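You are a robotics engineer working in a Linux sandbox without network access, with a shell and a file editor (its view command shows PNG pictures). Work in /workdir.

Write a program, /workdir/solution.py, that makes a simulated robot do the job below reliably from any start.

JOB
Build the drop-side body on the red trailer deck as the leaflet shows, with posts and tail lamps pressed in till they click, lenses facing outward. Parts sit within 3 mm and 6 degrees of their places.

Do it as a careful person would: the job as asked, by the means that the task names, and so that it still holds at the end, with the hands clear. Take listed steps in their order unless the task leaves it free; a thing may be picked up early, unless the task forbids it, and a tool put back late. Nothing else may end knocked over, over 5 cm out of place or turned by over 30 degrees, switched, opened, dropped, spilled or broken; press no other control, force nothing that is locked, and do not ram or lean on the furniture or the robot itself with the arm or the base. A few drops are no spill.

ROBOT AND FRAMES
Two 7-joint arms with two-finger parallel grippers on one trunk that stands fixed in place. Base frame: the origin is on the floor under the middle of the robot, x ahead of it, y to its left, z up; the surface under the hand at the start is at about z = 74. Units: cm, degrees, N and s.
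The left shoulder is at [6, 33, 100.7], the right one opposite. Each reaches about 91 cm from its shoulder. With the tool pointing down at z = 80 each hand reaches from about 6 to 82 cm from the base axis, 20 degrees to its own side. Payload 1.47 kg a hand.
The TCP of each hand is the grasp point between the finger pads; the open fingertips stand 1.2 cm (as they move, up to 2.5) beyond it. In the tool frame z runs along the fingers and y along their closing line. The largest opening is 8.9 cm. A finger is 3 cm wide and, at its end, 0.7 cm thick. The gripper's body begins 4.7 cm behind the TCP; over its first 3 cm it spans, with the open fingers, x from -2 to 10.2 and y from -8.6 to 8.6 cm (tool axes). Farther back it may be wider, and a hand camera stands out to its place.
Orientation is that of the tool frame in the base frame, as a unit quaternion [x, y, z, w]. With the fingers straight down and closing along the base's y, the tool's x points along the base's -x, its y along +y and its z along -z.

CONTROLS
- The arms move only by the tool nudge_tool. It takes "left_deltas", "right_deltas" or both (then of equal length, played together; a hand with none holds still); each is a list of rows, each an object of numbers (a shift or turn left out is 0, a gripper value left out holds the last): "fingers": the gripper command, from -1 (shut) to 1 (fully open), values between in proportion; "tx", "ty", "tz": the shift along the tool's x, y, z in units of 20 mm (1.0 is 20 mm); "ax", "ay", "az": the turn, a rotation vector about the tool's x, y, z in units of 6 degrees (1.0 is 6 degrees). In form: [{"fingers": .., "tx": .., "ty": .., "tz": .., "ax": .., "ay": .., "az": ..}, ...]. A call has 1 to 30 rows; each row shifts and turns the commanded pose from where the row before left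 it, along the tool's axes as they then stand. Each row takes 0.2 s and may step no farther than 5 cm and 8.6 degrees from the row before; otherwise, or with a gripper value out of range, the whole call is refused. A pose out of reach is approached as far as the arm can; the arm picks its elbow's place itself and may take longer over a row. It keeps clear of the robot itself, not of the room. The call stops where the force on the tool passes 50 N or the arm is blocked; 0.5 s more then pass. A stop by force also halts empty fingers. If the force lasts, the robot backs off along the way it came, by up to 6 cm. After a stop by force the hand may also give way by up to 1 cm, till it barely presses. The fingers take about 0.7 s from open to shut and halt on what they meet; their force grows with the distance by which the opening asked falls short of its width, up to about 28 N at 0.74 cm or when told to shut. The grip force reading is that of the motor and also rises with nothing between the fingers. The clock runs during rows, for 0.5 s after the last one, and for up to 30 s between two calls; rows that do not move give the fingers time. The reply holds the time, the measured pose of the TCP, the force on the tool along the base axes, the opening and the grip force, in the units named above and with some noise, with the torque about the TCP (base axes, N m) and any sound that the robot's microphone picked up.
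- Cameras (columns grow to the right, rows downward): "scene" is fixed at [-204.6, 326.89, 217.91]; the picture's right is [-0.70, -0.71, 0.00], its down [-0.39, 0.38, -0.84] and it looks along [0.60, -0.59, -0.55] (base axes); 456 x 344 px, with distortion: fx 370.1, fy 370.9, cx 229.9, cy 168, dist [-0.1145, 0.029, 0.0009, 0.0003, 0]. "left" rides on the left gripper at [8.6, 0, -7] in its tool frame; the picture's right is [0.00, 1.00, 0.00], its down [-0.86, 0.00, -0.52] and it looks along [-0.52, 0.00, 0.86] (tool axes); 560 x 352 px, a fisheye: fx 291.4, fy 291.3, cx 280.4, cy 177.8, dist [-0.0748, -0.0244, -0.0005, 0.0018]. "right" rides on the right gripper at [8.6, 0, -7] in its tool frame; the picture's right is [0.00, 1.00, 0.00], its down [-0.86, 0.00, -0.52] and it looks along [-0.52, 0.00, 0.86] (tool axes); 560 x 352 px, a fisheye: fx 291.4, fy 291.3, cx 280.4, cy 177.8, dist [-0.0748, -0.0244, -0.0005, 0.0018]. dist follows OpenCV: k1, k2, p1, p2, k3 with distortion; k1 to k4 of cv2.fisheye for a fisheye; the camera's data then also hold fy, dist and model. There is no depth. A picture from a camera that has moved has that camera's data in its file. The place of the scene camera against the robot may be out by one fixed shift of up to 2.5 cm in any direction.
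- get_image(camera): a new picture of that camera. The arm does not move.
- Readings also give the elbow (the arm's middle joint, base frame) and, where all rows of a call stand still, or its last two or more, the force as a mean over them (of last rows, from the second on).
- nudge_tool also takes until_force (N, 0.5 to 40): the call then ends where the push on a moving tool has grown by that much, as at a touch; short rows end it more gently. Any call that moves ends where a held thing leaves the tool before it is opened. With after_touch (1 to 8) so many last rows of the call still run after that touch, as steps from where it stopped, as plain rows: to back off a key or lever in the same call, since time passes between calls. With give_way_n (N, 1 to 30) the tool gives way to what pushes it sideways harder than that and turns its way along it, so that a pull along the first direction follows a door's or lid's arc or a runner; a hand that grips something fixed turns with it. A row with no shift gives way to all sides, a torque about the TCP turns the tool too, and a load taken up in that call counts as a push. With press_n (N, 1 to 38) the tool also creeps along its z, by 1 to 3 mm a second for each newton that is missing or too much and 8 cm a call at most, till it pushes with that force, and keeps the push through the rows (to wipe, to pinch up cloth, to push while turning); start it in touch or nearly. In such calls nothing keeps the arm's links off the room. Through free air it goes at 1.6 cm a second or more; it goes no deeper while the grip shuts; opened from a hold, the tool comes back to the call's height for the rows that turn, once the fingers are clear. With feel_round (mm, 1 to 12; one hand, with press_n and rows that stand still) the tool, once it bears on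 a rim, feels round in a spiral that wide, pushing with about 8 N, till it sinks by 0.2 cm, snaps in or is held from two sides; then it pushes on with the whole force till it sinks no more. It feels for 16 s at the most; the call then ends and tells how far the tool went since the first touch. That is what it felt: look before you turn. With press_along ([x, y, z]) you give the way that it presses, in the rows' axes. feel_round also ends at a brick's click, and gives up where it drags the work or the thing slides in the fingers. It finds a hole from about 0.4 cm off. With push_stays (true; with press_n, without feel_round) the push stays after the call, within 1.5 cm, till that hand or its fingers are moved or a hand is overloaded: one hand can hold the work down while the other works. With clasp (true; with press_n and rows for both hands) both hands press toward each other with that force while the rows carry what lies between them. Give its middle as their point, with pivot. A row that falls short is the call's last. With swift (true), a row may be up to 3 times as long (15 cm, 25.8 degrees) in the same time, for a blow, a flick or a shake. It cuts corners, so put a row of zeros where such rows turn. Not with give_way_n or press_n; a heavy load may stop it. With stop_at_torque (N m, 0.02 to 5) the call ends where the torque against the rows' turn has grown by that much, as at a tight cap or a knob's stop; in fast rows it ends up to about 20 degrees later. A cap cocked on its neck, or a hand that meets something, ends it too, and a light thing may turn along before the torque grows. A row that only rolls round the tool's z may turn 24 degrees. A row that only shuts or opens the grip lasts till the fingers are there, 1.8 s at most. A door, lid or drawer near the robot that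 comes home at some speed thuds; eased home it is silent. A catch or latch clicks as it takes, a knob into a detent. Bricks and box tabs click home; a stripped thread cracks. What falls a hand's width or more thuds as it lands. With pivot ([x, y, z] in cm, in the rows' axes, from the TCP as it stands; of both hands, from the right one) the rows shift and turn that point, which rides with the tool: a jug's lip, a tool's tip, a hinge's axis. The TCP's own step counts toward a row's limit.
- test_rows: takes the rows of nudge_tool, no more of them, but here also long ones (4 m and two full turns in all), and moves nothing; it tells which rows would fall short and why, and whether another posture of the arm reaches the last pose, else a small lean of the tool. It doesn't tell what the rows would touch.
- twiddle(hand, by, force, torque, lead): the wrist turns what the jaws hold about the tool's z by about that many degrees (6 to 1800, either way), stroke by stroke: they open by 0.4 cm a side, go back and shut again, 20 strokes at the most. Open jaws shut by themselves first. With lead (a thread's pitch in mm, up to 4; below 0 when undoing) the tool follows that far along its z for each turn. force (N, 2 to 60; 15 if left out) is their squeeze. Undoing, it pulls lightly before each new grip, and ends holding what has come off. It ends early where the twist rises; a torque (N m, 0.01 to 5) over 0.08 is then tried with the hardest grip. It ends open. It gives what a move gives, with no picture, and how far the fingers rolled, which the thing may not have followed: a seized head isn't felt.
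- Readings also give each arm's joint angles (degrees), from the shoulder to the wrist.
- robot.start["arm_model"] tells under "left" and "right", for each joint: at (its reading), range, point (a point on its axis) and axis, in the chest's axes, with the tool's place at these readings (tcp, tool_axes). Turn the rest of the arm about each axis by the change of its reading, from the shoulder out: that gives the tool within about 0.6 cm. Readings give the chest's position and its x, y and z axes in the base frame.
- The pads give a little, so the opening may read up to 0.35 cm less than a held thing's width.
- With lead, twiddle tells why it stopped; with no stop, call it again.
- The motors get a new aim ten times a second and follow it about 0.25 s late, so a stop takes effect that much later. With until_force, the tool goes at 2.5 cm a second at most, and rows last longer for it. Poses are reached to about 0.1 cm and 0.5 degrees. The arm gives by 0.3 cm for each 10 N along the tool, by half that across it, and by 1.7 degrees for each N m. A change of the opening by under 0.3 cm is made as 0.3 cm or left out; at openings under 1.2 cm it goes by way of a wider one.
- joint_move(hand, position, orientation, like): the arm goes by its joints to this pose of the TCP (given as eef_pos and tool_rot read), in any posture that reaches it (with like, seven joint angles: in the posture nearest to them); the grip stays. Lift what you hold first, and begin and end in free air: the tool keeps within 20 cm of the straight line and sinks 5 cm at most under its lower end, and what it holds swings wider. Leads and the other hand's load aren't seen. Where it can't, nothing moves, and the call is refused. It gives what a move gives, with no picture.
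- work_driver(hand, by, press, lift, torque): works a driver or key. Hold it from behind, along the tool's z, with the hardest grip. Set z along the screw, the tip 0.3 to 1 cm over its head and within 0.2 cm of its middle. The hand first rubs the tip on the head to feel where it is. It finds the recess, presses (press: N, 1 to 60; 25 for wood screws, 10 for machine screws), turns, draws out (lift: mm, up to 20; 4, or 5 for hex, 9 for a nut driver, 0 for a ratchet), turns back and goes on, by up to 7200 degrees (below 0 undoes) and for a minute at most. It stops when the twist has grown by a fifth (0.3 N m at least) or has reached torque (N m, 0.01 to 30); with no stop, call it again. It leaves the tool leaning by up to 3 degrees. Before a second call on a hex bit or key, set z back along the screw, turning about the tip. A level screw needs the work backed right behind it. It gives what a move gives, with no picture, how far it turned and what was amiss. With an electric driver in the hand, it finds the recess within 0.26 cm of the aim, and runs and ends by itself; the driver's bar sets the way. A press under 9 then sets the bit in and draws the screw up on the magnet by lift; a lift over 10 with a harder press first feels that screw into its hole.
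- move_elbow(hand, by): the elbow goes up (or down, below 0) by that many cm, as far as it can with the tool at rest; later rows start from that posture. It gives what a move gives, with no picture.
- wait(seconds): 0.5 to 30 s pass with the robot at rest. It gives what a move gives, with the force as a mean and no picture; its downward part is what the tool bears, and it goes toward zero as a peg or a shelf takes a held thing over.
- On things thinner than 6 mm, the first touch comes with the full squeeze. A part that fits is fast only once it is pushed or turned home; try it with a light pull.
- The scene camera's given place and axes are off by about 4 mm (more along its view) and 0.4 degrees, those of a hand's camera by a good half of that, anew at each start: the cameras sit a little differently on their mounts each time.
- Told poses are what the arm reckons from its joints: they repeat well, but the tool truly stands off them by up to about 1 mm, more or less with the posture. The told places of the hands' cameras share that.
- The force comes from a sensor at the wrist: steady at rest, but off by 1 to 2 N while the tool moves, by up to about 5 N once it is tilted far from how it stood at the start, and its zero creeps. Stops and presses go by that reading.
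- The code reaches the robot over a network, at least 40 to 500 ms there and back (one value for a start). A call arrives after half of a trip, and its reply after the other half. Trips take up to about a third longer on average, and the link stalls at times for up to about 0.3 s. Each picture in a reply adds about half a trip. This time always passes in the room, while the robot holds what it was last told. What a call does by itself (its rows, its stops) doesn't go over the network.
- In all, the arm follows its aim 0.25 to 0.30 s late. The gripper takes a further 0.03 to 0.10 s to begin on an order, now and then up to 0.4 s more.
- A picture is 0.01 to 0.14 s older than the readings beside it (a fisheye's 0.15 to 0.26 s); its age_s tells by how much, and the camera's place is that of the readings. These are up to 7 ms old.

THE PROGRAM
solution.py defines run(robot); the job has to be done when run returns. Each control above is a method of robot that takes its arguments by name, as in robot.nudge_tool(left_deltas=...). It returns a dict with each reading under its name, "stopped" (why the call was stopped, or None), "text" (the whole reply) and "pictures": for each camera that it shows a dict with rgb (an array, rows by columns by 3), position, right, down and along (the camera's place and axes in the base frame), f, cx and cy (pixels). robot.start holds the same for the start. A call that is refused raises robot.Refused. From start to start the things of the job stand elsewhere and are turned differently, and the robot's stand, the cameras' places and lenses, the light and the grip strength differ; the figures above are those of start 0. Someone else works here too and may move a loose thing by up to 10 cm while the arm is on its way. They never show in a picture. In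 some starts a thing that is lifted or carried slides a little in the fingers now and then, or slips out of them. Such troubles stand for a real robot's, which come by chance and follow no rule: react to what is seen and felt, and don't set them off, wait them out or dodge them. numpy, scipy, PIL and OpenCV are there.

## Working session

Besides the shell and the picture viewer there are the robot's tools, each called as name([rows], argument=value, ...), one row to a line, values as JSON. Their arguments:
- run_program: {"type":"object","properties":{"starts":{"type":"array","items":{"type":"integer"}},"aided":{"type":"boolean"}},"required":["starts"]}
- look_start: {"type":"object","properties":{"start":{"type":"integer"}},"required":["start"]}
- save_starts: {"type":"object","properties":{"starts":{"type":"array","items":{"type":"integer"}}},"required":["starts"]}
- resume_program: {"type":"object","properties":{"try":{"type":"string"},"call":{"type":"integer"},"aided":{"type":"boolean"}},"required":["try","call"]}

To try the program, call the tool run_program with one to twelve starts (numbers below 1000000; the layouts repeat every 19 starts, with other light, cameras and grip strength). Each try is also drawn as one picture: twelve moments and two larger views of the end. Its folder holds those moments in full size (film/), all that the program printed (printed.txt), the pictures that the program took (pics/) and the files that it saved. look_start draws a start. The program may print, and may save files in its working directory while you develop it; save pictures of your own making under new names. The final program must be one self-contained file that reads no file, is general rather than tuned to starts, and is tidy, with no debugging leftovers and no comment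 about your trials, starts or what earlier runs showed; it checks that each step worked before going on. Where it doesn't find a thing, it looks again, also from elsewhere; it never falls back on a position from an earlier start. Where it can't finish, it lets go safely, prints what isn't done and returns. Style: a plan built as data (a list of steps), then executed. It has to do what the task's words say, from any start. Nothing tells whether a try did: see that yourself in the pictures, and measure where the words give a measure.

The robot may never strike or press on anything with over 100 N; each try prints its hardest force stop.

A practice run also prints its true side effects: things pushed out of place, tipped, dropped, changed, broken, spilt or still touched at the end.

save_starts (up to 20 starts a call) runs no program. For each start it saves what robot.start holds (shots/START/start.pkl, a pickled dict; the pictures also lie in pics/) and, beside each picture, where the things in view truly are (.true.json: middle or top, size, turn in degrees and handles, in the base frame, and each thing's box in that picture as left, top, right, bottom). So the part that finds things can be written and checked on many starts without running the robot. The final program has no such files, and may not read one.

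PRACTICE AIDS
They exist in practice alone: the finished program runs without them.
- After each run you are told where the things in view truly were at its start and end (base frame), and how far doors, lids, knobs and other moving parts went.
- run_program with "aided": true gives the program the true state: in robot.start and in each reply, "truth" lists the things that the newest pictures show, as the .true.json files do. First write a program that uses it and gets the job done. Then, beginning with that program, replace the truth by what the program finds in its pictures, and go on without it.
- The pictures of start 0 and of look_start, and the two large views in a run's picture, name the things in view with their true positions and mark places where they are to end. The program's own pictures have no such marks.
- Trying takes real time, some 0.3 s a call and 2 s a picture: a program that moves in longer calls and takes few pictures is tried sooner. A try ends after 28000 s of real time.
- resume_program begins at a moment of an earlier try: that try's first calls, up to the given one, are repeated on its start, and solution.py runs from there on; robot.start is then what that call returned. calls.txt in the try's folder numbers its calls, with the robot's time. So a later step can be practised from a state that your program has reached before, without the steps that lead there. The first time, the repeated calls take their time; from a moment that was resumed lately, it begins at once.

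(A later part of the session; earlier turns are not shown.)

View /workdir/v/a.png

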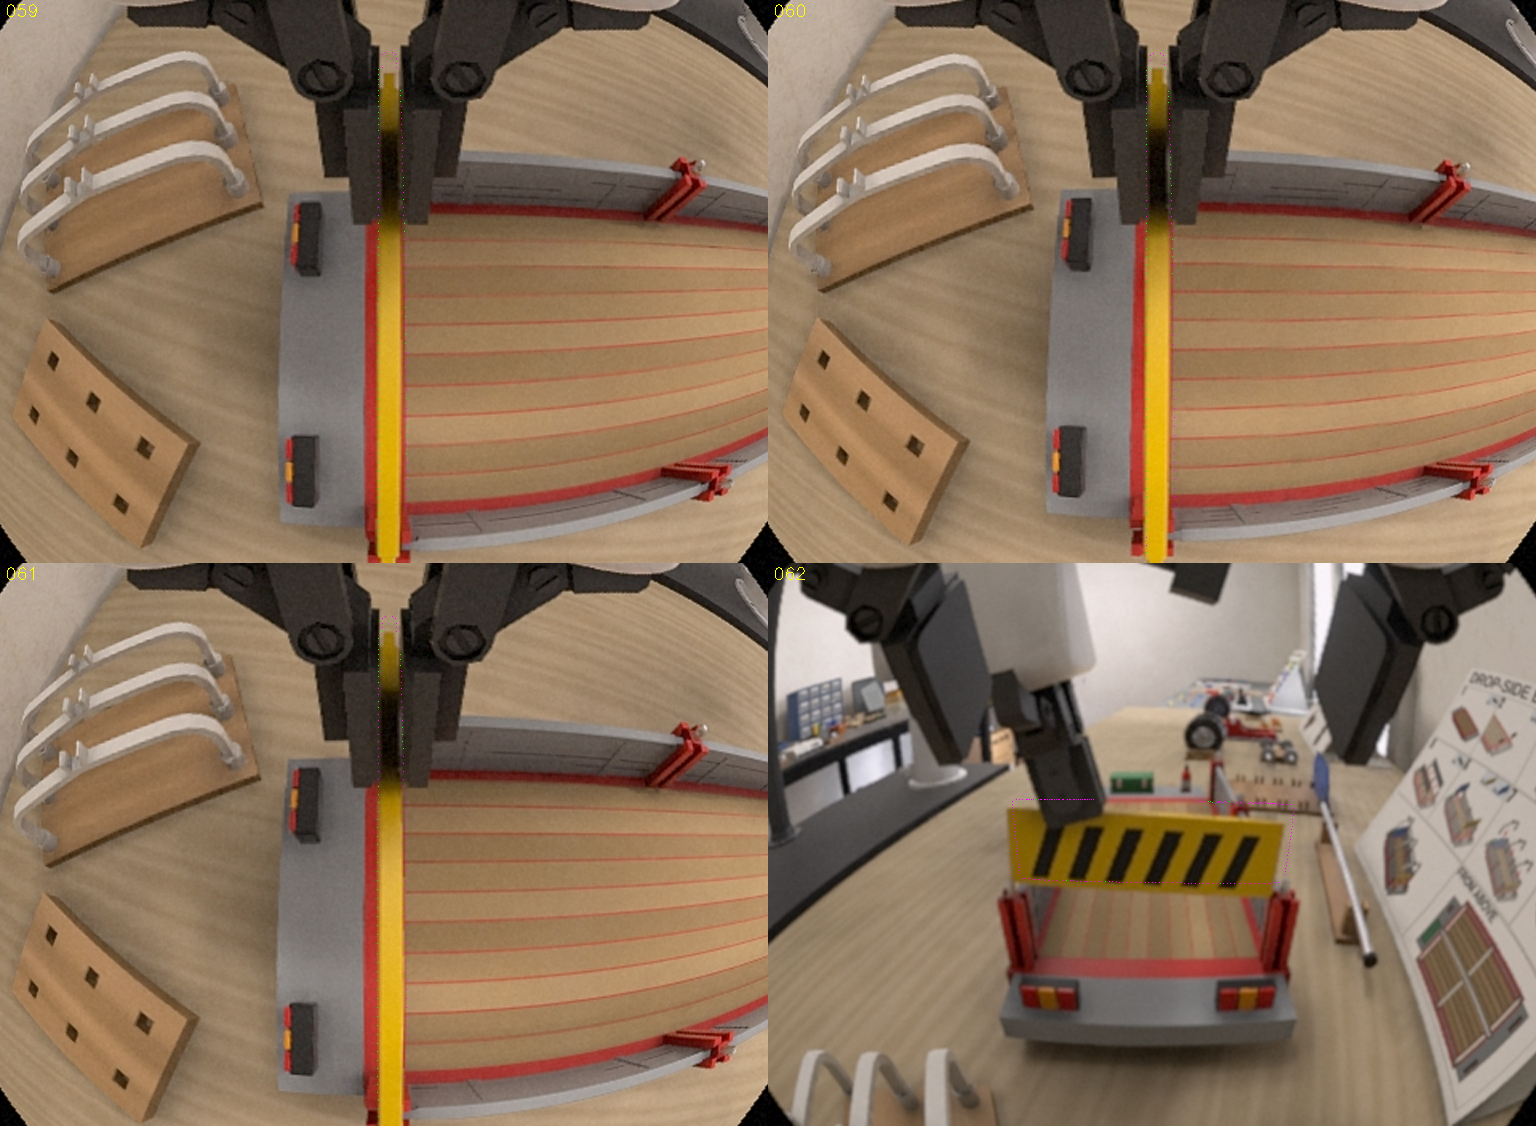

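```bash
cd /workdir && cat src/30_vision.py src/37_calibration.py
```

```text
# ---------------------------------------------------------------- pictures

# For each colour: its log(R/G) and log(B/G), their spreads, and its least and greatest brightness
# against the table's.
PALETTE = {
    WOOD: (0.19, -0.29, 0.07, 0.10, 0.25, 3.0),
    BROWN: (0.36, -0.38, 0.10, 0.13, 0.15, 3.0),
    RED: (1.25, -0.08, 0.35, 0.17, 0.20, 3.0),
    AMBER: (0.50, -1.50, 0.17, 0.55, 0.55, 3.0),
    YELLOW: (0.22, -1.50, 0.11, 0.55, 0.45, 3.0),
    GREEN: (-0.75, -0.50, 0.30, 0.16, 0.20, 3.0),
    BLUE: (-0.50, 0.58, 0.22, 0.22, 0.20, 3.0),
    GREY: (-0.01, 0.00, 0.06, 0.07, 0.33, 3.0),
    WHITE: (0.02, -0.04, 0.05, 0.07, 0.65, 9.0),
    STEEL: (0.08, -0.07, 0.05, 0.06, 0.45, 9.0),
    BLACK: (0.10, -0.05, 0.25, 0.18, 0.00, 0.40),
}
TABLE_TINT = np.array([1.21, 1.0, 0.75])


def camera_pose(picture):
    axes = np.array([picture["right"], picture["down"], picture["along"]]).T
    return pose(picture["position"], Rotation.from_matrix(axes).as_matrix())


def white_balance(rgb):
    """The gains that give the wooden table, which fills most of the picture, its usual tint."""
    sample = rgb[5:200, 100:460].reshape(-1, 3) + 1.0
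    a, b = np.log(sample[:, 0] / sample[:, 1]), np.log(sample[:, 2] / sample[:, 1])
    wood = (np.abs(a - 0.19) < 0.17) & (np.abs(b + 0.29) < 0.17) & (sample[:, 1] > 50)
    return TABLE_TINT / np.exp([np.median(a[wood]), 0, np.median(b[wood])]) if wood.sum() > 3000 else np.ones(3)


def tint_error(seen, expected):
    """How far a tint is off; being still more vivid than a vivid colour hardly counts."""
    error = seen - expected
    return np.where(error * expected > 0, 0.3 * error, error) if abs(expected) > 0.55 else error


class View:
    """One picture of a hand camera, with the pose of the tool from which it was taken."""

    def __init__(self, hand, picture, tool, mount, balance, opening=8.9):
        self.hand, self.tool, self.mount, self.opening = hand, tool, mount, opening
        self.focal = np.array([picture["f"], picture["fy"]])
        self.centre = np.array([picture["cx"], picture["cy"]])
        self.dist = np.asarray(picture["dist"], float)
        self.image = (picture["rgb"] * balance).astype(np.float32)

    @property
    def camera(self):
        return self.tool @ self.mount

    @cached_property
    def fingers(self):
        return Solids.of(finger_pieces(self.opening)).at(self.tool)

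    @cached_property
    def coarse_rays(self):
        height, width = self.image.shape[:2]
        return self.rays(np.stack(np.meshgrid(np.arange(2, width, 4), np.arange(2, height, 4)), axis=-1))

    def render(self, solids):
        """Maps of the range and the colour that these solids and the hand's own fingers would show."""
        ranges, colours, _ = Solids.join([solids, self.fingers]).cast(self.camera[:3, 3], self.coarse_rays.reshape(-1, 3))
        return [cv2.resize(values.reshape(self.coarse_rays.shape[:2]).astype(np.float32), self.image.shape[1::-1],
                           interpolation=cv2.INTER_NEAREST) for values in (ranges, colours)]

    def shows(self, point):
        ray = point - self.camera[:3, 3]
        return self.pixels(point)[1] and self.fingers.cast(self.camera[:3, 3], unit(ray)[None])[0][0] > np.linalg.norm(ray)

    def _stretch(self, angle):
        return 1 + np.polyval(np.r_[self.dist[::-1], 0], angle * angle)

    def pixels(self, points):
        """Where points of the base frame lie in the picture, and whether they lie well inside it."""
        local = carry(inverse(self.camera), points)
        radius = np.hypot(local[..., 0], local[..., 1]) + 1e-9
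        angle = np.arctan2(radius, local[..., 2])
        pixels = self.centre + self.focal * local[..., :2] * (angle * self._stretch(angle) / radius)[..., None]
        height, width = self.image.shape[:2]
        inside = (angle < 1.03) & (pixels > 4).all(axis=-1) & (pixels < (width - 5, height - 5)).all(axis=-1)
        return pixels, inside

    def rays(self, pixels):
        """The unit directions, in the base frame, in which these pixels look."""
        flat = (pixels - self.centre) / self.focal
        bent = np.linalg.norm(flat, axis=-1) + 1e-9
        angle = bent.copy()
        for _ in range(10):
            angle = bent / self._stretch(angle)
        local = np.concatenate([flat * (np.sin(angle) / bent)[..., None], np.cos(angle)[..., None]], axis=-1)
        return local @ self.camera[:3, :3].T

    def likeness(self, colour):
        """A map of how well each pixel agrees with a colour, from 0 to 1."""
        return self._likenesses[colour] / np.float32(255)

    @cached_property
    def _likenesses(self):
        smooth = cv2.GaussianBlur(self.image, (0, 0), 0.9)
        logs = np.log(smooth + 6)
        a, b = logs[..., 0] - logs[..., 1], logs[..., 2] - logs[..., 1]
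        value = smooth.max(axis=2)
        wood = (np.abs(a - 0.19) < 0.1) & (np.abs(b + 0.29) < 0.12) & (value > 45)
        level = float(np.median(value[wood])) if wood.sum() > 2000 else 120.0
        grain = (2.0 / (smooth.mean(axis=2) + 6)) ** 2
        maps = np.empty((ANY + 1,) + a.shape, np.float32)
        for colour, (a0, b0, sa, sb, darkest, brightest) in PALETTE.items():
            off = tint_error(a, a0) ** 2 / (sa * sa + grain) + tint_error(b, b0) ** 2 / (sb * sb + grain)
            lit = np.clip((value / level - darkest) / 0.1 + 1, 0, 1)
            lit *= np.clip((brightest - value / level) / 0.15 + 1, 0, 1)
            maps[colour] = lit / (1 + (off / 4) ** 2)
        maps[HOLE] = np.clip((0.75 - value / level) / 0.3, 0, 1)
        maps[STEEL] = maps[[STEEL, GREY, WHITE]].max(axis=0)
        maps[ANY] = 0.6
        return np.rint(255 * maps).astype(np.uint8)

    def shades(self, pixels):
        """The logarithm of the brightness at a table of pixels."""
        return np.log(cv2.remap(self.image.sum(axis=2), pixels.astype(np.float32), None, cv2.INTER_LINEAR) + 20)

    def agreement(self, colours, pixels):
        height, width = self.image.shape[:2]
        column = np.clip(np.rint(pixels[..., 0]).astype(int), 0, width - 1)
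        row = np.clip(np.rint(pixels[..., 1]).astype(int), 0, height - 1)
        return self._likenesses[colours, row, column] / 255


@dataclass
class Edges:
    """The points of a model's edges that a view should show, with the colours on their two sides."""
    points: np.ndarray
    ways: np.ndarray
    before: np.ndarray
    after: np.ndarray
    weights: np.ndarray


def expected_edges(view, shape, T, others):
    """The edges of a shape at pose T that the view shows clear of other edges."""
    eye, focal = view.camera[:3, 3], view.focal[0]
    points, ways = carry(T, shape.edge_points), shape.edge_ways @ T[:3, :3].T
    on_axis = shape.edge_radii > 0
    middles, axes, radii = points[on_axis], ways[on_axis], shape.edge_radii[on_axis, None]
    aside = np.cross(middles - eye, axes)
    sine = np.minimum(radii / np.linalg.norm(aside, axis=1, keepdims=True), 1)
    middles, aside = middles + radii * sine * np.cross(unit(aside), axes), unit(aside) * radii * np.sqrt(1 - sine ** 2)
    order = np.r_[np.nonzero(~on_axis)[0], np.tile(np.nonzero(on_axis)[0], 2)]
    points, ways = np.vstack([points[~on_axis], middles + aside, middles - aside]), ways[order]
    steps, sharp = shape.edge_steps[order], shape.edge_radii[order] == 0
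    ranges = np.linalg.norm(points - eye, axis=1)
    rays = (points - eye) / ranges[:, None]
    across = np.cross(rays, ways)
    length = focal * steps * np.linalg.norm(across, axis=1) / ranges
    stride = np.maximum(1, (3.0 / (length + 1e-6)).astype(int))
    keep = view.pixels(points)[1] & (np.arange(len(points)) // 4 % stride == 0) & (stride < 12)
    scene = Solids.join([shape.solids.at(T), others])
    keep[keep] = scene.cast(eye, rays[keep])[0] > ranges[keep] - 0.08
    points, ways, rays, across = points[keep], ways[keep], rays[keep], unit(across[keep])
    sides = [scene.cast(eye, unit(rays + offset / focal * across))[1:] for offset in (-2.6, -0.4, 0.4, 2.6)]
    (c0, n0), (c1, n1), (c2, n2), (c3, n3) = sides
    flat = ((n0 * n1).sum(axis=1) > 0.9) & ((n2 * n3).sum(axis=1) > 0.9)
    crease = sharp[keep] & (c1 == c2) & ((n1 * n2).sum(axis=1) < 0.5) & flat & ~np.isin(c1, (BLACK, HOLE, STEEL, ANY))
    alike = np.isin(c1, (BLACK, HOLE)) & np.isin(c2, (BLACK, HOLE))
    good = (c0 == c1) & (c2 == c3) & ((c1 != c2) | crease) & ~alike
    weights = np.minimum(length * stride, 5.0)[keep] / 5.0 * np.where(crease, 0.4, 1.0)
    back = inverse(T)
    return Edges(carry(back, points[good]), ways[good] @ T[:3, :3], c1[good], c2[good], weights[good])


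def match_edges(view, edges, T, reach):
    """Looks across each expected edge for the real one, up to reach pixels off.

    Returns the rays to the edges found, and how much each is to be trusted (0 to 1).
    """
    points, ways = carry(T, edges.points), edges.ways @ T[:3, :3].T
    pixels = view.pixels(points)[0]
    along = unit(view.pixels(points + 0.01 * ways)[0] - pixels)
    across = np.c_[-along[:, 1], along[:, 0]]
    steps = np.arange(-2 * int(reach) - 6, 2 * int(reach) + 7) / 2
    line = (pixels[:, None] + steps[None, :, None] * across[:, None]).astype(np.float32)
    profile = sum(cv2.remap(view.image, line + (offset * along[:, None]).astype(np.float32), None,
                            cv2.INTER_LINEAR, borderMode=cv2.BORDER_REPLICATE) for offset in (-1.5, 0, 1.5)) / 3
    jump = (profile[:, 8:-4] + profile[:, 9:-3] - profile[:, 4:-8] - profile[:, 3:-9]) / 2
    level = (profile[:, 8:-4] + profile[:, 4:-8]).mean(axis=2) / 2 + 25
    shade = jump.mean(axis=2, keepdims=True)
    strength = np.sqrt(shade[..., 0] ** 2 + ((jump - shade) ** 2).sum(axis=2)) / level
    fits = ((0.15 + view.agreement(edges.before[:, None], line[:, 1:-11]))
            * (0.15 + view.agreement(edges.after[:, None], line[:, 11:-1]))) / 1.3
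    peak = np.zeros(strength.shape, bool)
    peak[:, 1:-1] = (strength[:, 1:-1] >= strength[:, :-2]) & (strength[:, 1:-1] > strength[:, 2:])
    worth = peak * fits * np.clip((strength - 0.05) / 0.2, 0, 1)
    best = (worth * np.exp(-0.7 * (steps[6:-6] / reach) ** 2)).argmax(axis=1)
    rows = np.arange(len(best))
    window = profile[rows[:, None], best[:, None] + np.arange(1, 12)]
    low, high = window[:, :2].mean(axis=1), window[:, -2:].mean(axis=1)
    share = np.einsum("nkc,nc->nk", window[:, 1:-1] - low[:, None], high - low)
    share /= ((high - low) ** 2).sum(axis=1)[:, None] + 1e-6
    offset = steps[6:-6][best] + np.clip(0.5 * (0.5 - share).sum(axis=1), -1, 1)
    return view.rays(pixels + offset[:, None] * across), np.sqrt(worth[rows, best])


def edge_errors(view, edges, T, rays):
    """The misfit of each edge in pixels, and its gradient for a shift of the edge's point."""
    points = carry(T, edges.points)
    offsets = points - view.camera[:3, 3]
    slope = unit(np.cross(rays, edges.ways @ T[:3, :3].T)) * view.focal[0]
    slope /= np.linalg.norm(offsets, axis=1)[:, None]
    return (slope * offsets).sum(axis=1), slope, points


def twist_slopes(frame, slope, points):
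    """The gradient of the misfits for a twist of the points in the given frame."""
    slope, arm = slope @ frame[:3, :3], carry(inverse(frame), points)
    return np.c_[slope, np.radians(np.cross(arm, slope))]


@dataclass
class Fit:
    T: np.ndarray
    support: float      # the share of the expected edges that were found in place
    amount: float       # how much edge was expected
    spread: np.ndarray  # the uncertainty left in each of the six freedoms
    merit: float = 0.0

    def good(self, support=0.45, amount=6.0):
        return self.support >= support and self.amount >= amount


def fit_shape(shape, guess, freedom, sights, reaches=(6, 3, 2), pivot=None):
    """Refines the pose of a shape from its edges.

    sights lists (view, other solids).  freedom gives the spread of the guess along and about the
    axes of pivot, a frame that rides with the shape.
    """
    pivot = np.eye(4) if pivot is None else pivot
    freedom, state = np.maximum(np.asarray(freedom, float), 1e-4), np.zeros(6)
    T, normal, found, amount = guess, np.diag(freedom ** -2), 0.0, 0.0
    for reach in reaches:
        matched = []
        for view, others in sights:
            edges = expected_edges(view, shape, T, others)
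            if len(edges.points):
                matched.append((view, edges) + match_edges(view, edges, T, reach))
        for scale in (0.5 * reach, 0.35 * reach, 0.25 * reach):
            normal, pull, found, amount = np.diag(freedom ** -2), -state / freedom ** 2, 0.0, 0.0
            for view, edges, rays, trust in matched:
                error, slope, points = edge_errors(view, edges, T, rays)
                slopes = twist_slopes(T @ pivot, slope, points)
                weight = edges.weights * trust / (1 + (error / scale) ** 2) ** 2
                normal += slopes.T @ (slopes * weight[:, None])
                pull -= slopes.T @ (weight * error)
                found += float(edges.weights @ (np.minimum(1.5 * trust, 1) * (np.abs(error) < 1.2)))
                amount += float(edges.weights.sum())
            state = state + np.linalg.solve(normal, pull)
            T = guess @ pivot @ twist(state) @ inverse(pivot)
    return Fit(T, found / max(amount, 1e-6), amount, np.sqrt(np.diag(np.linalg.inv(normal))))


def fingertips_shape():
    """The ends of the fully open fingers, as the hand's own camera sees them."""
    shape = Shape.of([block(BLACK, 1.42, (4.44, 4.64), (-3.5, 1.1), side) for side in BOTH_SIDES]
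                     + [block(BLACK, 1.49, (4.64, 5.16), (-3.5, 1.11), side) for side in BOTH_SIDES], 0.1)
    return Shape(shape.solids, shape.edges[shape.edges[:, 2] > -0.3], shape.faces)


def calibrate(T, views):
    """Finds the deck's pose and the true mounts of the cameras together, from views of the deck and the fingertips.

    The views are corrected in place.  Returns the deck's pose and the mount of each hand.
    """
    mounts, tips = {view.hand: view.mount for view in views}, fingertips_shape()
    hands, tools = list(mounts), [view.tool for view in views]
    T = guess = shift(T[0, 3], T[1, 3], TABLE_Z + DECK_HEIGHT) @ turn(z=heading(T))
    freedom = np.r_[1, 1, 0.03, 0.02, 0.02, 2, np.tile([0.2, 0.2, 0.4, 0.25, 0.25, 0.25], len(hands)),
                    np.full(6 * len(views), 0.05)]
    state = np.zeros((1 + len(hands) + len(views), 6))
    slots = [(1 + hands.index(view.hand), 1 + len(hands) + i) for i, view in enumerate(views)]
    for reach in (12, 8, 5, 3, 2, 2):
        matched = []
        for view, slot in zip(views, slots):
            on_deck = expected_edges(view, DECK.shape, T, Solids.join([TABLE, view.fingers]))
            on_tips = expected_edges(view, tips, view.tool, TABLE)
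            for edges, place in ((on_deck, T), (on_tips, view.tool)):
                if len(edges.points):
                    rays, trust = match_edges(view, edges, place, reach)
                    matched.append((view, slot, edges, edges is on_deck, rays @ view.camera[:3, :3], trust))
        for scale in (0.5 * reach, 0.3 * reach):
            normal, pull = np.diag(freedom ** -2), -state.ravel() / freedom ** 2
            for view, (mount, tool), edges, of_deck, rays, trust in matched:
                error, slope, points = edge_errors(view, edges, T if of_deck else view.tool, rays @ view.camera[:3, :3].T)
                slopes = np.zeros((len(error),) + state.shape)
                slopes[:, mount] = -twist_slopes(view.camera, slope, points)
                if of_deck:
                    slopes[:, 0], slopes[:, tool] = twist_slopes(T, slope, points), -twist_slopes(view.tool, slope, points)
                slopes, weight = slopes.reshape(len(error), -1), edges.weights * trust / (1 + (error / scale) ** 2) ** 2
                normal += slopes.T @ (slopes * weight[:, None])
                pull -= slopes.T @ (weight * error)
            state += np.linalg.solve(normal, pull).reshape(state.shape)
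            T = guess @ twist(state[0])
            for view, told, (mount, tool) in zip(views, tools, slots):
                view.mount, view.tool = mounts[view.hand] @ twist(state[mount]), told @ twist(state[tool])
    return T, {view.hand: view.mount for view in views}
```

```bash
cd /workdir && cat src/35_search.py; cat dev/lib2.py
```

```text
# ---------------------------------------------------------------- finding things

TABLE = Solids.of([block(WOOD, (15, 115), (-80, 130), (TABLE_Z - 4, TABLE_Z))])
FOREGROUND = block(ANY, (-60, 27), (-80, 130), (TABLE_Z - 4, TABLE_Z + 0.02))
WORK_AREA = np.array([(26.0, -66.0), (100.0, 60.0)])
KIT_WIDTH = 98.0  # the stretch of the table, from its right end on, that holds only this kit
CELL = 0.4
LOOK_ALIKES = {WOOD: (), AMBER: (AMBER, YELLOW, RED), BLACK: (BLACK, HOLE),
               GREY: (GREY, STEEL), STEEL: (GREY, STEEL)}


class ColourMap:
    """What a set of views shows on level planes, leaving out known things: how well each place agrees with a colour."""

    def __init__(self, views, known, area):
        self.views, self.known = views, known
        self.grid = np.stack(np.meshgrid(*(np.arange(low, high, CELL) for low, high in area.T)), axis=-1)
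        self.renders = [view.render(known) for view in views]
        self.planes, self.layers = {}, {}

    def _plane(self, height):
        """For each view: where it shows the places of this plane, and how well."""
        points = np.dstack([self.grid, np.full(self.grid.shape[:2], height)])
        for view, (ranges, colours) in zip(self.views, self.renders):
            pixels, inside = view.pixels(points)
            pixels, span = pixels.astype(np.float32), np.linalg.norm(points - view.camera[:3, 3], axis=2)
            nearest = cv2.erode(np.where(colours == WOOD, np.float32(1e4), ranges), np.ones((5, 5)))
            clear = cv2.remap(nearest, pixels, None, cv2.INTER_NEAREST) > span
            yield pixels, (inside * clear * (40 / span) ** 3).astype(np.float32)

    def layer(self, colour, height, witnesses=1):
        """The map of one colour on one plane, faded where fewer views than witnesses show the place."""
        height = round(height * 2) / 2
        if (colour, height) not in self.layers:
            if height not in self.planes:
                self.planes = {height: list(self._plane(height))}
            total, weights, count = 0.0, 0.05, 0
            for view, (ranges, colours), (pixels, weight) in zip(self.views, self.renders, self.planes[height]):
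                explained = np.isin(colours, (ANY, WHITE) + LOOK_ALIKES.get(colour, (colour,))) & (ranges < 1e3)
                open_pixels = cv2.erode((~explained).astype(np.float32), np.ones((5, 5)))
                weight = weight * cv2.remap(open_pixels, pixels, None, cv2.INTER_NEAREST)
                total = total + weight * cv2.remap(view.likeness(colour), pixels, None, cv2.INTER_LINEAR)
                weights, count = weights + weight, count + (weight > 0).astype(np.uint8)
            self.layers[colour, height] = total / weights, count
        agreement, count = self.layers[colour, height]
        return agreement * np.minimum(count / np.float32(witnesses), 1)


def stencils(shape, rest, colours):
    """For each telling colour, at two heights: where on that plane the shape shows the colour."""
    solids, faces = shape.solids.at(rest), carry(rest, shape.face_points)
    size = int(np.ceil((np.linalg.norm(faces[:, :2], axis=1).max() + 2.0) / CELL))
    grid = np.stack(np.meshgrid(*[np.arange(-size, size + 1) * CELL] * 2), axis=-1).reshape(-1, 2)
    eyes = [np.array([0, 0, 45.0])] + [carry(turn(z=a), (18, 0, 45)) for a in range(0, 360, 60)]
    for colour in [colour for colour in colours if colour in shape.face_colours] or [BROWN]:
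        for height in {round(2 * h) / 2 for h in np.percentile(faces[shape.face_colours == colour, 2], (50, 85))}:
            points = np.c_[grid, np.full(len(grid), height)]
            seen = [solids.cast(eye + rest[:3, 3] * UP, unit(points - eye - rest[:3, 3] * UP))[1] for eye in eyes]
            share = np.mean(np.array(seen) == colour, axis=0).reshape(2 * size + 1, -1).astype(np.float32)
            if share.max() > 0.3:
                inner = share ** 2
                ring = cv2.dilate((share > 0.4 * share.max()).astype(np.float32), np.ones((7, 7))) * (1 - share) ** 3
                yield colour, height, inner.sum(), inner / inner.sum() - 0.8 * ring / ring.sum()


def likely_poses(colour_map, shape, rest, colours, period, count):
    """The most promising poses of a shape that lies as in rest, at any place and heading."""
    tints, heights, areas, kernels = zip(*stencils(shape, rest, colours))
    layers, size = list(map(colour_map.layer, tints, heights)), len(kernels[0])
    step = min(20.0, np.degrees(1.0 / (CELL * size / 2 - 1.6)))
    found = []
    for yaw in np.linspace(0, period, max(1, int(np.ceil(period / step))), endpoint=False):
        warp = cv2.getRotationMatrix2D((size // 2, size // 2), -yaw, 1)
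        scores = [cv2.filter2D(layer, -1, cv2.warpAffine(kernel, warp, (size, size)), borderType=cv2.BORDER_CONSTANT)
                  for layer, kernel in zip(layers, kernels)]
        score = np.exp(np.average(np.log(np.maximum(scores, 0) + 0.05), axis=0, weights=np.sqrt(areas))) - 0.05
        rows, columns = np.nonzero((score >= cv2.dilate(score, np.ones((5, 5)))) & (score > 0.04))
        found += [(score[r, c], yaw, colour_map.grid[r, c]) for r, c in zip(rows, columns)]
    chosen = []
    for score, yaw, place in sorted(found, key=lambda entry: -entry[0])[:3000]:
        nearby = [(np.linalg.norm(place - p), abs((yaw - y + period / 2) % period - period / 2))
                  for _, y, p in chosen if np.linalg.norm(place - p) < 3.0]
        if len(nearby) < 3 and all(gap > 1.5 or turned > 2.5 * step for gap, turned in nearby):
            chosen.append((score, yaw, place))
        if len(chosen) == count:
            break
    return [(score, shift(*place) @ turn(z=yaw) @ rest) for score, yaw, place in chosen]


def tumbled_poses(colour_map, shape, colours, count=5, swarm=1500):
    """The most promising poses of a shape that may lean in any way: a swarm of poses climbs toward its colours."""
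    heights, chance = TABLE_Z + np.arange(-0.5, 22, 0.5), np.random.default_rng(0)
    volume = np.array([[colour_map.layer(colour, height, 2) for colour in colours] for height in heights]) ** 2
    volume = np.concatenate([volume, volume.max(axis=1, keepdims=True)], axis=1).transpose(1, 3, 2, 0)
    origin, cell = np.r_[colour_map.grid[0, 0], heights[0]], np.array([CELL, CELL, 0.5])
    taken = colour_map.known.fill(origin, cell, volume.shape[1:])
    volume[:-1, taken], volume[-1, taken] = -1, 0
    inner = chance.choice(np.nonzero(np.isin(shape.face_colours, colours))[0], 70)
    outer = shape.face_points + shape.face_normals
    points = np.vstack([shape.face_points[inner], chance.choice(outer[shape.solids.gaps(outer).min(axis=0) > 0.9], 50)])
    points -= shape.centre
    tints = [colours.index(colour) for colour in shape.face_colours[inner]] + [-1] * 50
    weights = np.r_[np.full(70, 1 / 70), np.full(50, -0.7 / 50)]
    levers = np.sqrt((points ** 2).sum(axis=1).mean() - (points ** 2).mean(axis=0))

    def worth(places, turns):
        cells = np.rint((points @ np.swapaxes(turns, 1, 2) + places[:, None] - origin) / cell).astype(int)
        x, y, z = np.clip(cells, 0, np.array(volume.shape[1:]) - 1).T
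        return volume[tints, x.T, y.T, z.T] @ weights

    odds = volume[-1].ravel().astype(float) ** 4 + 1e-12
    seeds = np.transpose(np.unravel_index(chance.choice(len(odds), swarm, p=odds / odds.sum()), volume.shape[1:]))
    turns = Rotation.from_quat(chance.normal(size=(swarm, 4))).as_matrix()
    places = origin + seeds * cell - (turns @ chance.choice(points[:70], swarm)[..., None])[..., 0]
    scores = worth(places, turns)
    for stride in np.geomspace(1.2, 0.08, 120):
        steps = stride * chance.normal(size=(swarm, 6)) * (chance.random((swarm, 6)) < 0.6)
        new_places = places + (turns @ steps[:, :3, None])[..., 0]
        new_turns = turns @ Rotation.from_rotvec(steps[:, 3:] / levers).as_matrix()
        new_scores = worth(new_places, new_turns)
        better = new_scores > scores
        places[better], turns[better], scores[better] = new_places[better], new_turns[better], new_scores[better]
    chosen = []
    for i in np.argsort(-scores)[:300]:
        T = pose(places[i], turns[i]) @ pose(-shape.centre)
        if len(chosen) < count and all(shape.solids.at(other).gaps(carry(T, shape.face_points[inner])).min(axis=0).mean() > 0.2
                                       for other in chosen):
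            chosen.append(T)
    return chosen


def colour_agreement(shape, T, sights):
    """How well the faces of a shape show their colours, and how many cm2 of them are in sight."""
    total = area = 0.0
    for view, others in sights:
        points, eye = carry(T, shape.face_points), view.camera[:3, 3]
        pixels, inside = view.pixels(points)
        rays = unit(points - eye)
        facing = -(rays * (shape.face_normals @ T[:3, :3].T)).sum(axis=1)
        keep = inside & (facing > 0.1) & (shape.face_colours != ANY)
        keep &= np.arange(len(keep)) % (1 + keep.sum() // 400) == 0
        met = Solids.join([shape.solids.at(T), others]).cast(eye, rays[keep])[0]
        keep[keep] = met > np.linalg.norm(points[keep] - eye, axis=1) - 0.05
        weights = (facing * shape.face_areas)[keep]
        total += float(weights @ view.agreement(shape.face_colours[keep], pixels[keep]))
        area += float(weights.sum())
    return total / (area + 1e-6), area


def uprightness(kind, T, sights):
    """Above 0 if a panel's dark markings lie as they should at this pose, below 0 if it is upside down."""
    lines = np.array([(x, 0.3, z + aside) for x in np.linspace(-6, 6, 61) for z in kind.marks for aside in (-0.3, 0, 0.3)])
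    contrasts = []
    for view, others in sights:
        eye = view.camera[:3, 3]
        front = T @ BOTH_SIDES[int(carry(inverse(T), eye)[1] < 0)]
        points = np.array([carry(front, lines), carry(front @ UPSIDE_DOWN, lines)])
        (pixels, inside), rays = view.pixels(points), points - eye
        free = others.cast(eye, unit(rays).reshape(-1, 3))[0].reshape(2, -1) > np.linalg.norm(rays, axis=2) - 0.1
        clear = (inside & free & (unit(rays) @ front[:3, 1] < -0.45)).reshape(2, -1, 3).all(axis=(0, 2))
        shades = view.shades(pixels)
        contrasts += list(((shades[0] - shades[1]).reshape(-1, 3) @ (0.5, -1, 0.5))[clear])
    return np.sum(contrasts) / (len(contrasts) + 30)


def cap_offset(T, view, others):
    """How far along the pole its dark end caps lie from where this pose has them; 0 if the view does not tell."""
    offsets, eye, worth = np.arange(-5, 5.01, 0.1), view.camera[:3, 3], 0.0
    near_side = 0.3 * unit(carry(inverse(T), eye) * (0, 1, 1))
    for end in (-1, 1):
        points = carry(T, (offsets[:, None] + end * np.array([16.7, 17.55, 18.5]))[..., None] * (1, 0, 0) + near_side)
        (pixels, inside), rays = view.pixels(points), points - eye
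        free = others.cast(eye, unit(rays).reshape(-1, 3))[0].reshape(-1, 3) > np.linalg.norm(rays, axis=2) - 0.3
        clear = (inside & free & (np.abs(unit(rays) @ T[:3, 0]) < 0.85)).all(axis=1)
        inner, cap, outer = view.shades(pixels).T
        worth += clear * np.maximum(np.minimum(inner, outer) - cap, 0) * view.agreement(STEEL, pixels[:, 0])
    peak = np.maximum(worth - 0.4 * worth.max(), 0) * (np.abs(offsets - offsets[worth.argmax()]) < 1)
    return np.average(offsets, weights=peak) if worth.max() > 0.3 else 0.0


def best_views(views, point, count):
    """The views that show this point largest."""
    def worth(view):
        off_centre = np.linalg.norm((view.pixels(point)[0] - view.centre) / view.focal)
        return (1.3 - off_centre ** 2) / np.linalg.norm(point - view.camera[:3, 3])
    return sorted((view for view in views if view.shows(point)), key=worth, reverse=True)[:count]


def level_pivot(shape, T):
    """A frame in the middle of the shape whose axes are those of the base."""
    return pose(shape.centre, T[:3, :3].T)


def verify(shape, guess, freedom, views, others, reaches=(7, 4, 2)):
    """Fits the shape near a guess.  The fit's merit tells how well both edges and colours agree."""
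    pivot = level_pivot(shape, guess)
    sights = [(view, Solids.join([others, view.fingers])) for view in best_views(views, (guess @ pivot)[:3, 3], 4)]
    fit = fit_shape(shape, guess, freedom, sights, reaches, pivot)
    fit.merit = fit.support * colour_agreement(shape, fit.T, sights)[0] * min(1.0, fit.amount / 8) if sights else 0.0
    return fit


def tumbled_fits(colour_map, shape, colours, hints):
    """Fits of a shape that may lean in any way, best first.  Its colours leave open which way round it lies."""
    def fit(T, reaches, looseness=1.0):
        freedom = looseness * np.array([0.4, 0.4, 0.4, 8, 8, 8])
        return verify(shape, T, freedom, colour_map.views, colour_map.known, reaches)

    def best_first(fits):
        resting = (fit for fit in fits if abs(colour_map.known.gaps(carry(fit.T, shape.body.points)).min()) < 0.5)
        return sorted(resting, key=lambda fit: -fit.merit)

    centre, chance = pose(shape.centre), np.random.default_rng(0)
    flips = [centre @ flip @ inverse(centre) for flip in (np.eye(4), turn(x=180), turn(y=180), turn(z=180))]
    rough = [fit(T @ flip, (5, 3)) for T in tumbled_poses(colour_map, shape, colours) for flip in flips]
    rough += [fit(T, (5, 3)) for T in hints]
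    fits = best_first(fit(best.T, (4, 3, 2)) for best in sorted(rough, key=lambda fit: -fit.merit)[:4])
    for edge in chance.integers(len(shape.edges), size=40 * bool(fits)):  # tips the best about one of its edges
        point, way = shape.edge_points[edge], shape.edge_ways[edge]
        hinge = pose(point + chance.normal(0, 0.5) * way, rotation_of(chance.uniform(-55, 55) * way)) @ pose(-point)
        if not colour_map.known.meet(carry(fits[0].T @ hinge, shape.body.points), -1.0):
            fits[:1] = best_first([fits[0], fit(fits[0].T @ hinge, (9, 5, 3, 2), 2.0)])[:1]
    return fits


def lies_level(shape, T, known):
    """Whether one level top bears nearly all of the shape at this pose."""
    footprint = carry(T, shape.body.points)
    footprint[:, 2] = footprint[:, 2].min()
    below, above = (known.gaps(footprint + rise * UP).min(axis=0) for rise in (-0.3, 0.45))
    return ((below < 0) & (above > -0.3)).mean() > 0.9


def search(colour_map, shape, rests, colours, tries=8, tumbled=False):
    """Fits of a shape, best first.  rests lists how it may lie, with the yaw after which that looks the same."""
    fits = []
    for rest, period in rests:
        seeds = likely_poses(colour_map, shape, rest, colours, period, tries)
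        fits += [verify(shape, T, (0.6, 0.6, 0.06, 0.3, 0.3, 8), colour_map.views, colour_map.known)
                 for score, T in seeds if score > 0.4 * seeds[0][0]]
    fits = [fit for fit in fits if not colour_map.known.meet(carry(fit.T, shape.face_points) + 0.6 * UP, -0.45)]
    if tumbled:
        hints = [fit.T for fit in sorted(fits, key=lambda fit: -fit.merit)[:2]]
        fits = [fit if lies_level(shape, fit.T, colour_map.known) else replace(fit, merit=0.8 * fit.merit) for fit in fits]
        fits += [replace(fit, merit=0.85 * fit.merit) for fit in tumbled_fits(colour_map, shape, colours, hints)]
    return sorted(fits, key=lambda fit: -fit.merit)


def find_leaflet(views, known):
    """The leaflet leans on its stand at the back of the table and faces the robot."""
    shape = LEAFLET.shape
    sights = [(view, Solids.join([known, view.fingers])) for view in best_views(views, np.array([86.0, 0.0, 80.0]), 4)]
    guesses = [shift(x, y, TABLE_Z) @ turn(z=yaw)
               for x in range(74, 99, 3) for y in range(-30, 31, 5) for yaw in (-16, -8, 0, 8, 16)]
    face = shape.face_points[shape.face_normals[:, 0] < -0.5][::7]
    strip = np.array([(x, y, 0) for x in (-1.5, -3.0) for y in np.linspace(-21, 21, 15)]
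                     + [(x, y, 0) for x in (1.0, 4.0, 7.0) for y in (-25, -23, 23, 25)])

    def share(points, colours):
        seen = [np.maximum(*(view.agreement(colour, pixels[inside]) for colour in colours))
                for view, _ in sights for pixels, inside in [view.pixels(points)]]
        return np.concatenate(seen).sum() / (sum(map(len, seen)) + 10)

    guesses.sort(key=lambda T: -share(carry(T, face), (WHITE, GREY)) * share(carry(T, strip), (WOOD, BROWN)) ** 2)
    best, guesses = Fit(guesses[0], 0.0, 0.0, np.ones(6)), guesses[:6]
    for _ in range(3):
        for guess in guesses:
            level = shift(guess[0, 3], guess[1, 3], TABLE_Z) @ turn(z=heading(guess))
            fit = verify(shape, level, (2, 3, 0.2, 0.3, 1.5, 5), [view for view, _ in sights], known, (20, 12, 6, 3))
            best = max(best, fit, key=lambda fit: fit.support)
            if best.support > 0.85:
                return best
        guesses = [best.T @ shift(x, y) @ turn(z=yaw) for y in (-4, 4, 0, -8, 8) for x, yaw in ((0, 0), (-3, 0), (2, -10), (2, 10))]
    return best


def table_end(views, known):
    """Where the table ends on the right; a wall stands there."""
    colour_map = ColourMap(views, known, np.array([(35.0, -76.0), (90.0, -46.0)]))
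    bare = np.percentile(colour_map.layer(WOOD, TABLE_Z), 75, axis=1) < 0.55
    return colour_map.grid[bare, 0, 1].max(initial=-76.0)


class Clutter:
    """The wall, and columns that enclose whatever else stands on the table: all that no view has seen past."""

    CELL, LEVELS = 1.5, TABLE_Z + np.arange(0.8, 34, 2.0)

    def __init__(self, views, known):
        self.edge = table_end(views, known)
        self.xs, self.ys = np.arange(36, 101, self.CELL), np.arange(self.edge + KIT_WIDTH, 78, self.CELL)
        self.voxels = np.stack(np.meshgrid(self.xs, self.ys, self.LEVELS, indexing="ij"), axis=-1)
        self.free, self.seen = np.zeros(self.voxels.shape[:3], bool), np.zeros(self.voxels.shape[:3], int)
        for view in views:
            self.seen += self.carve(view, known, wary=False)

    def carve(self, view, known, wary=True):
        """Frees what lies before the bare table and, unless wary, before known things.  Returns what is in sight."""
        ranges, colours = view.render(known)
        wooden = ((view.likeness(WOOD) > 0.4) & (view.likeness(HOLE) < 0.85)).astype(np.uint8)
        explained = cv2.erode(wooden, np.ones((11, 11) if wary else (3, 3)))
        if not wary:
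            explained |= cv2.dilate(((colours != WOOD) & (ranges < 1e3)).astype(np.uint8), np.ones((9, 9)))
        pixels, in_sight = view.pixels(self.voxels)
        column, row = np.rint(np.where(in_sight[..., None], pixels, 0)).astype(int).transpose(3, 0, 1, 2)
        nearest = cv2.erode(ranges, np.ones((9, 9)))[row, column]
        in_sight &= np.linalg.norm(self.voxels - view.camera[:3, 3], axis=3) < nearest + 2.0
        self.free |= in_sight & (explained[row, column] > 0) & (nearest < 1e3)
        return in_sight

    def pieces(self):
        solid, half = ~self.free & (self.seen[..., :1] > 0), self.CELL / 2
        for level in (3, 2, 1, 0):
            solid[..., level] |= solid[..., level + 1] & (self.seen[..., level + 1] > 1)
        pieces = [block(ANY, (-30, 120), (self.edge - 20, self.edge), (TABLE_Z - 4, 200))]
        for y, counts in zip(self.ys, np.cumprod(solid, axis=2).sum(axis=2).T):
            for count, run in itertools.groupby(zip(counts, self.xs), key=lambda entry: entry[0]):
                run = [x for _, x in run]
                if count:
                    pieces.append(block(ANY, (run[0] - half, run[-1] + half), (y - half, y + half),
                                        (TABLE_Z, self.LEVELS[count - 1] + 1.0)))
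        return pieces
import glob,pickle,sys,time,json
sys.path.insert(0,'/workdir/dev')
import und
from und import load,save,grid
for _f in sorted(glob.glob('/workdir/src/*.py')): exec(compile(open(_f).read(),_f,'exec'))
np.set_printoptions(precision=2,suppress=True,linewidth=190)
def ldv(f):
    v=View.__new__(View); d=load(f); d={k:x for k,x in d.items() if k not in('fingers','clear','likeness')}; v.__dict__.update(d); v.image=v.image.astype(np.float32); return v
CAL=load('/workdir/dev/cal19b.pkl')
def views_of(s):
    d=glob.glob(f'/workdir/runs/01[12]_start{s}')[0]; vs=[ldv(f) for f in sorted(glob.glob(d+'/v_*.pkl'))]
    for v in vs: v.mount=CAL[s][1][v.hand]
    return vs
def tt(n,s):
    out=[]
    for c in('left','right','scene'):
        for t in json.load(open(f'/workdir/shots/{s}/pics/000_{c}.true.json'))['things']:
            if t['name']==n and not any(np.allclose(t['centre'],o['centre']) for o in out): out.append(t)
    return out
def show(v,box=None,s=2,g=.75,marks=None):
    im=(255*np.clip(v.image/255,0,1)**g).astype(np.uint8)
    im=cv2.resize(im,None,fx=s,fy=s,interpolation=cv2.INTER_CUBIC)
    for pts,c in marks or []:
        px,ins=v.pixels(pts)
        for p in px[ins]:
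            x,y=np.rint((p+.5)*s-.5).astype(int); im[y:y+1+(s>=2),x:x+1+(s>=2)]=c
    if box is not None:
        if len(box)==3:
            c=v.pixels(np.array(box[0],float))[0]; x=int(np.clip(c[0]-box[1]/2,0,560-box[1])); y=int(np.clip(c[1]-box[2]/2,0,352-box[2])); box=(x,y,x+box[1],y+box[2])
        im=im[int(box[1]*s):int(box[1]*s)+int((box[3]-box[1])*s),int(box[0]*s):int(box[0]*s)+int((box[2]-box[0])*s)]
    im=np.ascontiguousarray(im[::-1,::-1]); cv2.putText(im,str(getattr(v,'name','')),(5,16),0,0.55,(255,255,0),1); return im
def edge_marks(view,shape,T,others):
    e=expected_edges(view,shape,T,others)
    if not len(e.points): return []
    rays,trust=match_edges(view,e,T,2); err=edge_errors(view,e,T,rays)[0]; ok=(trust>.3)&(abs(err)<1.2); P=carry(T,e.points)
    return [(P[ok],(0,255,0)),(P[~ok],(255,0,255))]
def tile(ims,cols,out='/workdir/v/a.png'):
    h=max(i.shape[0] for i in ims); w=max(i.shape[1] for i in ims); M=np.zeros(((len(ims)+cols-1)//cols*h,cols*w,3),np.uint8)
    for k,i in enumerate(ims): M[k//cols*h:k//cols*h+i.shape[0],k%cols*w:k%cols*w+i.shape[1]]=i
    save(out,M)
def rect(view,F,ur,vr,ppc,gamma=1.0):
    a=np.arange(ur[0],ur[1],1/ppc); b=np.arange(vr[0],vr[1],1/ppc)
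    P=F[:3,3]+a[None,:,None]*F[:3,0]+b[:,None,None]*F[:3,1]
    m=view.pixels(P)[0].astype(np.float32)
    im=cv2.remap(view.image,m,None,cv2.INTER_CUBIC); im=(255*np.clip(im/255,0,1)**gamma).astype(np.uint8)
    return grid(im,ur,vr,ppc)
def edge_table(shape,sights,minn=8):
    """sights: (view, T, others)"""
    rows={}
    for v,T,o in sights:
        e=expected_edges(v,shape,T,o)
        if not len(e.points): continue
        r,tr=match_edges(v,e,T,3); err,sl,_=edge_errors(v,e,T,r); sl=sl@T[:3,:3]
        for p,w,r,s,t in zip(e.points,e.ways,err,sl,tr):
            if t<.3 or abs(r)>3: continue
            a=int(np.argmax(abs(w))); k=(a,)+tuple(np.round(np.delete(p,a),2)); rows.setdefault(k,[]).append(np.r_[np.delete(s,a),r])
    for k in sorted(rows):
        A=np.array(rows[k])
        if len(A)<minn: continue
        d=-np.linalg.solve(A[:,:2].T@A[:,:2]+np.eye(2)*50,A[:,:2].T@A[:,2]); print('xyz'[k[0]],np.array(k[1:]),len(A),'->',np.array(k[1:])+d)
def campose(pic): return camera_pose(pic)
def toolpose(st,h): return pose(st[h+'_eef_pos'],Rotation.from_quat(st[h+'_tool_rot']).as_matrix())
def V(n,h,run='005_start3'):
    st=load('/workdir/shots/3/start.pkl'); M=inverse(toolpose(st,h))@campose(st['pictures'][h]); pic=load(f'/workdir/runs/{run}/snap_{n}.pkl')['pic']
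    v=View(h,pic,campose(pic)@inverse(M),load('/workdir/dev/cal3.pkl')[0][h],white_balance(st['pictures'][h]['rgb'])); v.name=n; return v
def oth(v,extra=[]): return Solids.join([TABLE,v.fingers]+extra)
def smooth_support(shape,T,v,o):
    e=expected_edges(v,shape,T,o)
    if not len(e.points): return 0,0
    r,tr=match_edges(v,e,T,3); err=edge_errors(v,e,T,r)[0]
    return float(e.weights@(np.minimum(1.5*tr,1)/(1+(err/.8)**2))),float(e.weights.sum())
def tune(make,par,groups,free,steps=(.08,.04,.02),fixed=()):
    """groups: [ [T, views, extra] ]; coordinate descent over the sizes"""
    def cost(par,keep=False):
        S,off=make(**par); a=b=0
        for g in groups:
            sights=[(v,oth(v,g[2])) for v in g[1]]; T0=g[0]@off
            T=fit_shape(S,T0,free,sights,(3,2),level_pivot(S,T0)).T
            if keep: g.append(T) if len(g)==3 else g.__setitem__(3,T)
            for v,o in sights: x,y=smooth_support(S,T,v,o); a+=x; b+=y
        return a/b
    best=cost(par); print('start %.3f'%best)
    for st in steps:
        for k in par:
            if k in fixed: continue
            for d in(st,-st):
                moved_=False
                while True:
                    q=dict(par); q[k]=round(par[k]+d,3); c=cost(q)
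                    if c>best+.001: best,par,moved_=c,q,True
                    else: break
                if moved_: break
        print('%.3f'%best,par)
    cost(par,True); return make(**par)[0]
KINDS={k.name:k for k in (DECK,COMB,POST_BLOCK,BOW_RACK,POLE_REST,LEAFLET,TOOLBOX,LAMP,EXTINGUISHER,LAMP_BLOCK,POST,BOW,POLE,SIDE_PANEL,TAILGATE,HEADBOARD)}
import re
def seats_of(run):
    """(kind, first view, rim heights, final height, check view)"""
    out=[]; cur=None
    for l in open(run+'/log.txt'):
        if re.match(r'[A-Z]{3,} ',l):
            cur=None
            if l.startswith('SEAT'): cur=dict(kind=re.match(r'SEAT (.*?) (left|right)',l).group(1),views=[],fit=None,h=[],fin=None,lean=int(l.split('lean ')[1].split()[0])); out.append(cur)
        elif cur is not None:
            if 'FIND AGAIN' in l: cur=None
            elif ' look ' in l: cur['views'].append(int(l.split()[-1]))
            elif l.startswith('  fit') and cur['fit'] is None: cur['fit']=[float(x) for x in re.search(r'\[(.*?)\]',l).group(1).split()]
            elif 'inserted' in l and cur['fin'] is None: cur['fin']=float(l.split()[-1][:-1]); cur['ok']='True' in l
            elif 'misfit' in l: cur['check']=cur['views'][-1]
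    return [c for c in out if c['views']]
def others_in(v,T): return Solids.join([TABLE,v.fingers]+[KINDS[m].shape.solids.at(t) for m,t,p in v.things if t is not T])
def snap(run,call,start=None):
    d=load(f'/workdir/runs/{run}/s_{call:04d}.pkl')
    class Rb: start=load(f"/workdir/shots/{int(run.split('start')[1])%19}/start.pkl")
    Rb.start.update({k:v for k,v in d['start'].items() if k!='pictures'})
    B=Builder(Rb); b=B.bench; b.clutter=d['clutter']; b.things=[Thing(KINDS[n],l) for n,l,_,_ in d['things']]; b.deck=b.things[0]
    for t,(_,_,p,seat) in zip(b.things,d['things']):
        t.parent=None if p is None else b.arms[HANDS.index(p)] if isinstance(p,str) else b.things[p]; t.seat=None if seat is None else PLAN[seat[0]].seats[seat[1]]
        if isinstance(p,str): t.parent.load=t
    for t,(lost,so) in zip(b.things,d['extra']): t.lost=lost; t.socket=so and (b.things[so[0]],so[1])
    for a,(m,aim,bal,g,tm) in zip(b.arms,d['arms']):
        a.mount,a.aim,a.T=m,aim,aim; a.joints=a.kinematics.solve(aim)[0][0]; a.grip=None if g is None else a.load.kind.grips[g]
        if a.grip: a.opening=a.grip.width
    return B
def desc(r):
    o=''
    for m in r:
        t=m.place@m.grip.tool; o+=f"{m.act[0]}{m.arm.hand[0].upper()}{np.degrees(np.arccos(np.clip(-t[2,2],-1,1))):.0f}"; st=strains(m.arm,t)[0]; o+=(f'({st:.0f})' if st>8 else '')+'-'
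    return o[:-1]
```

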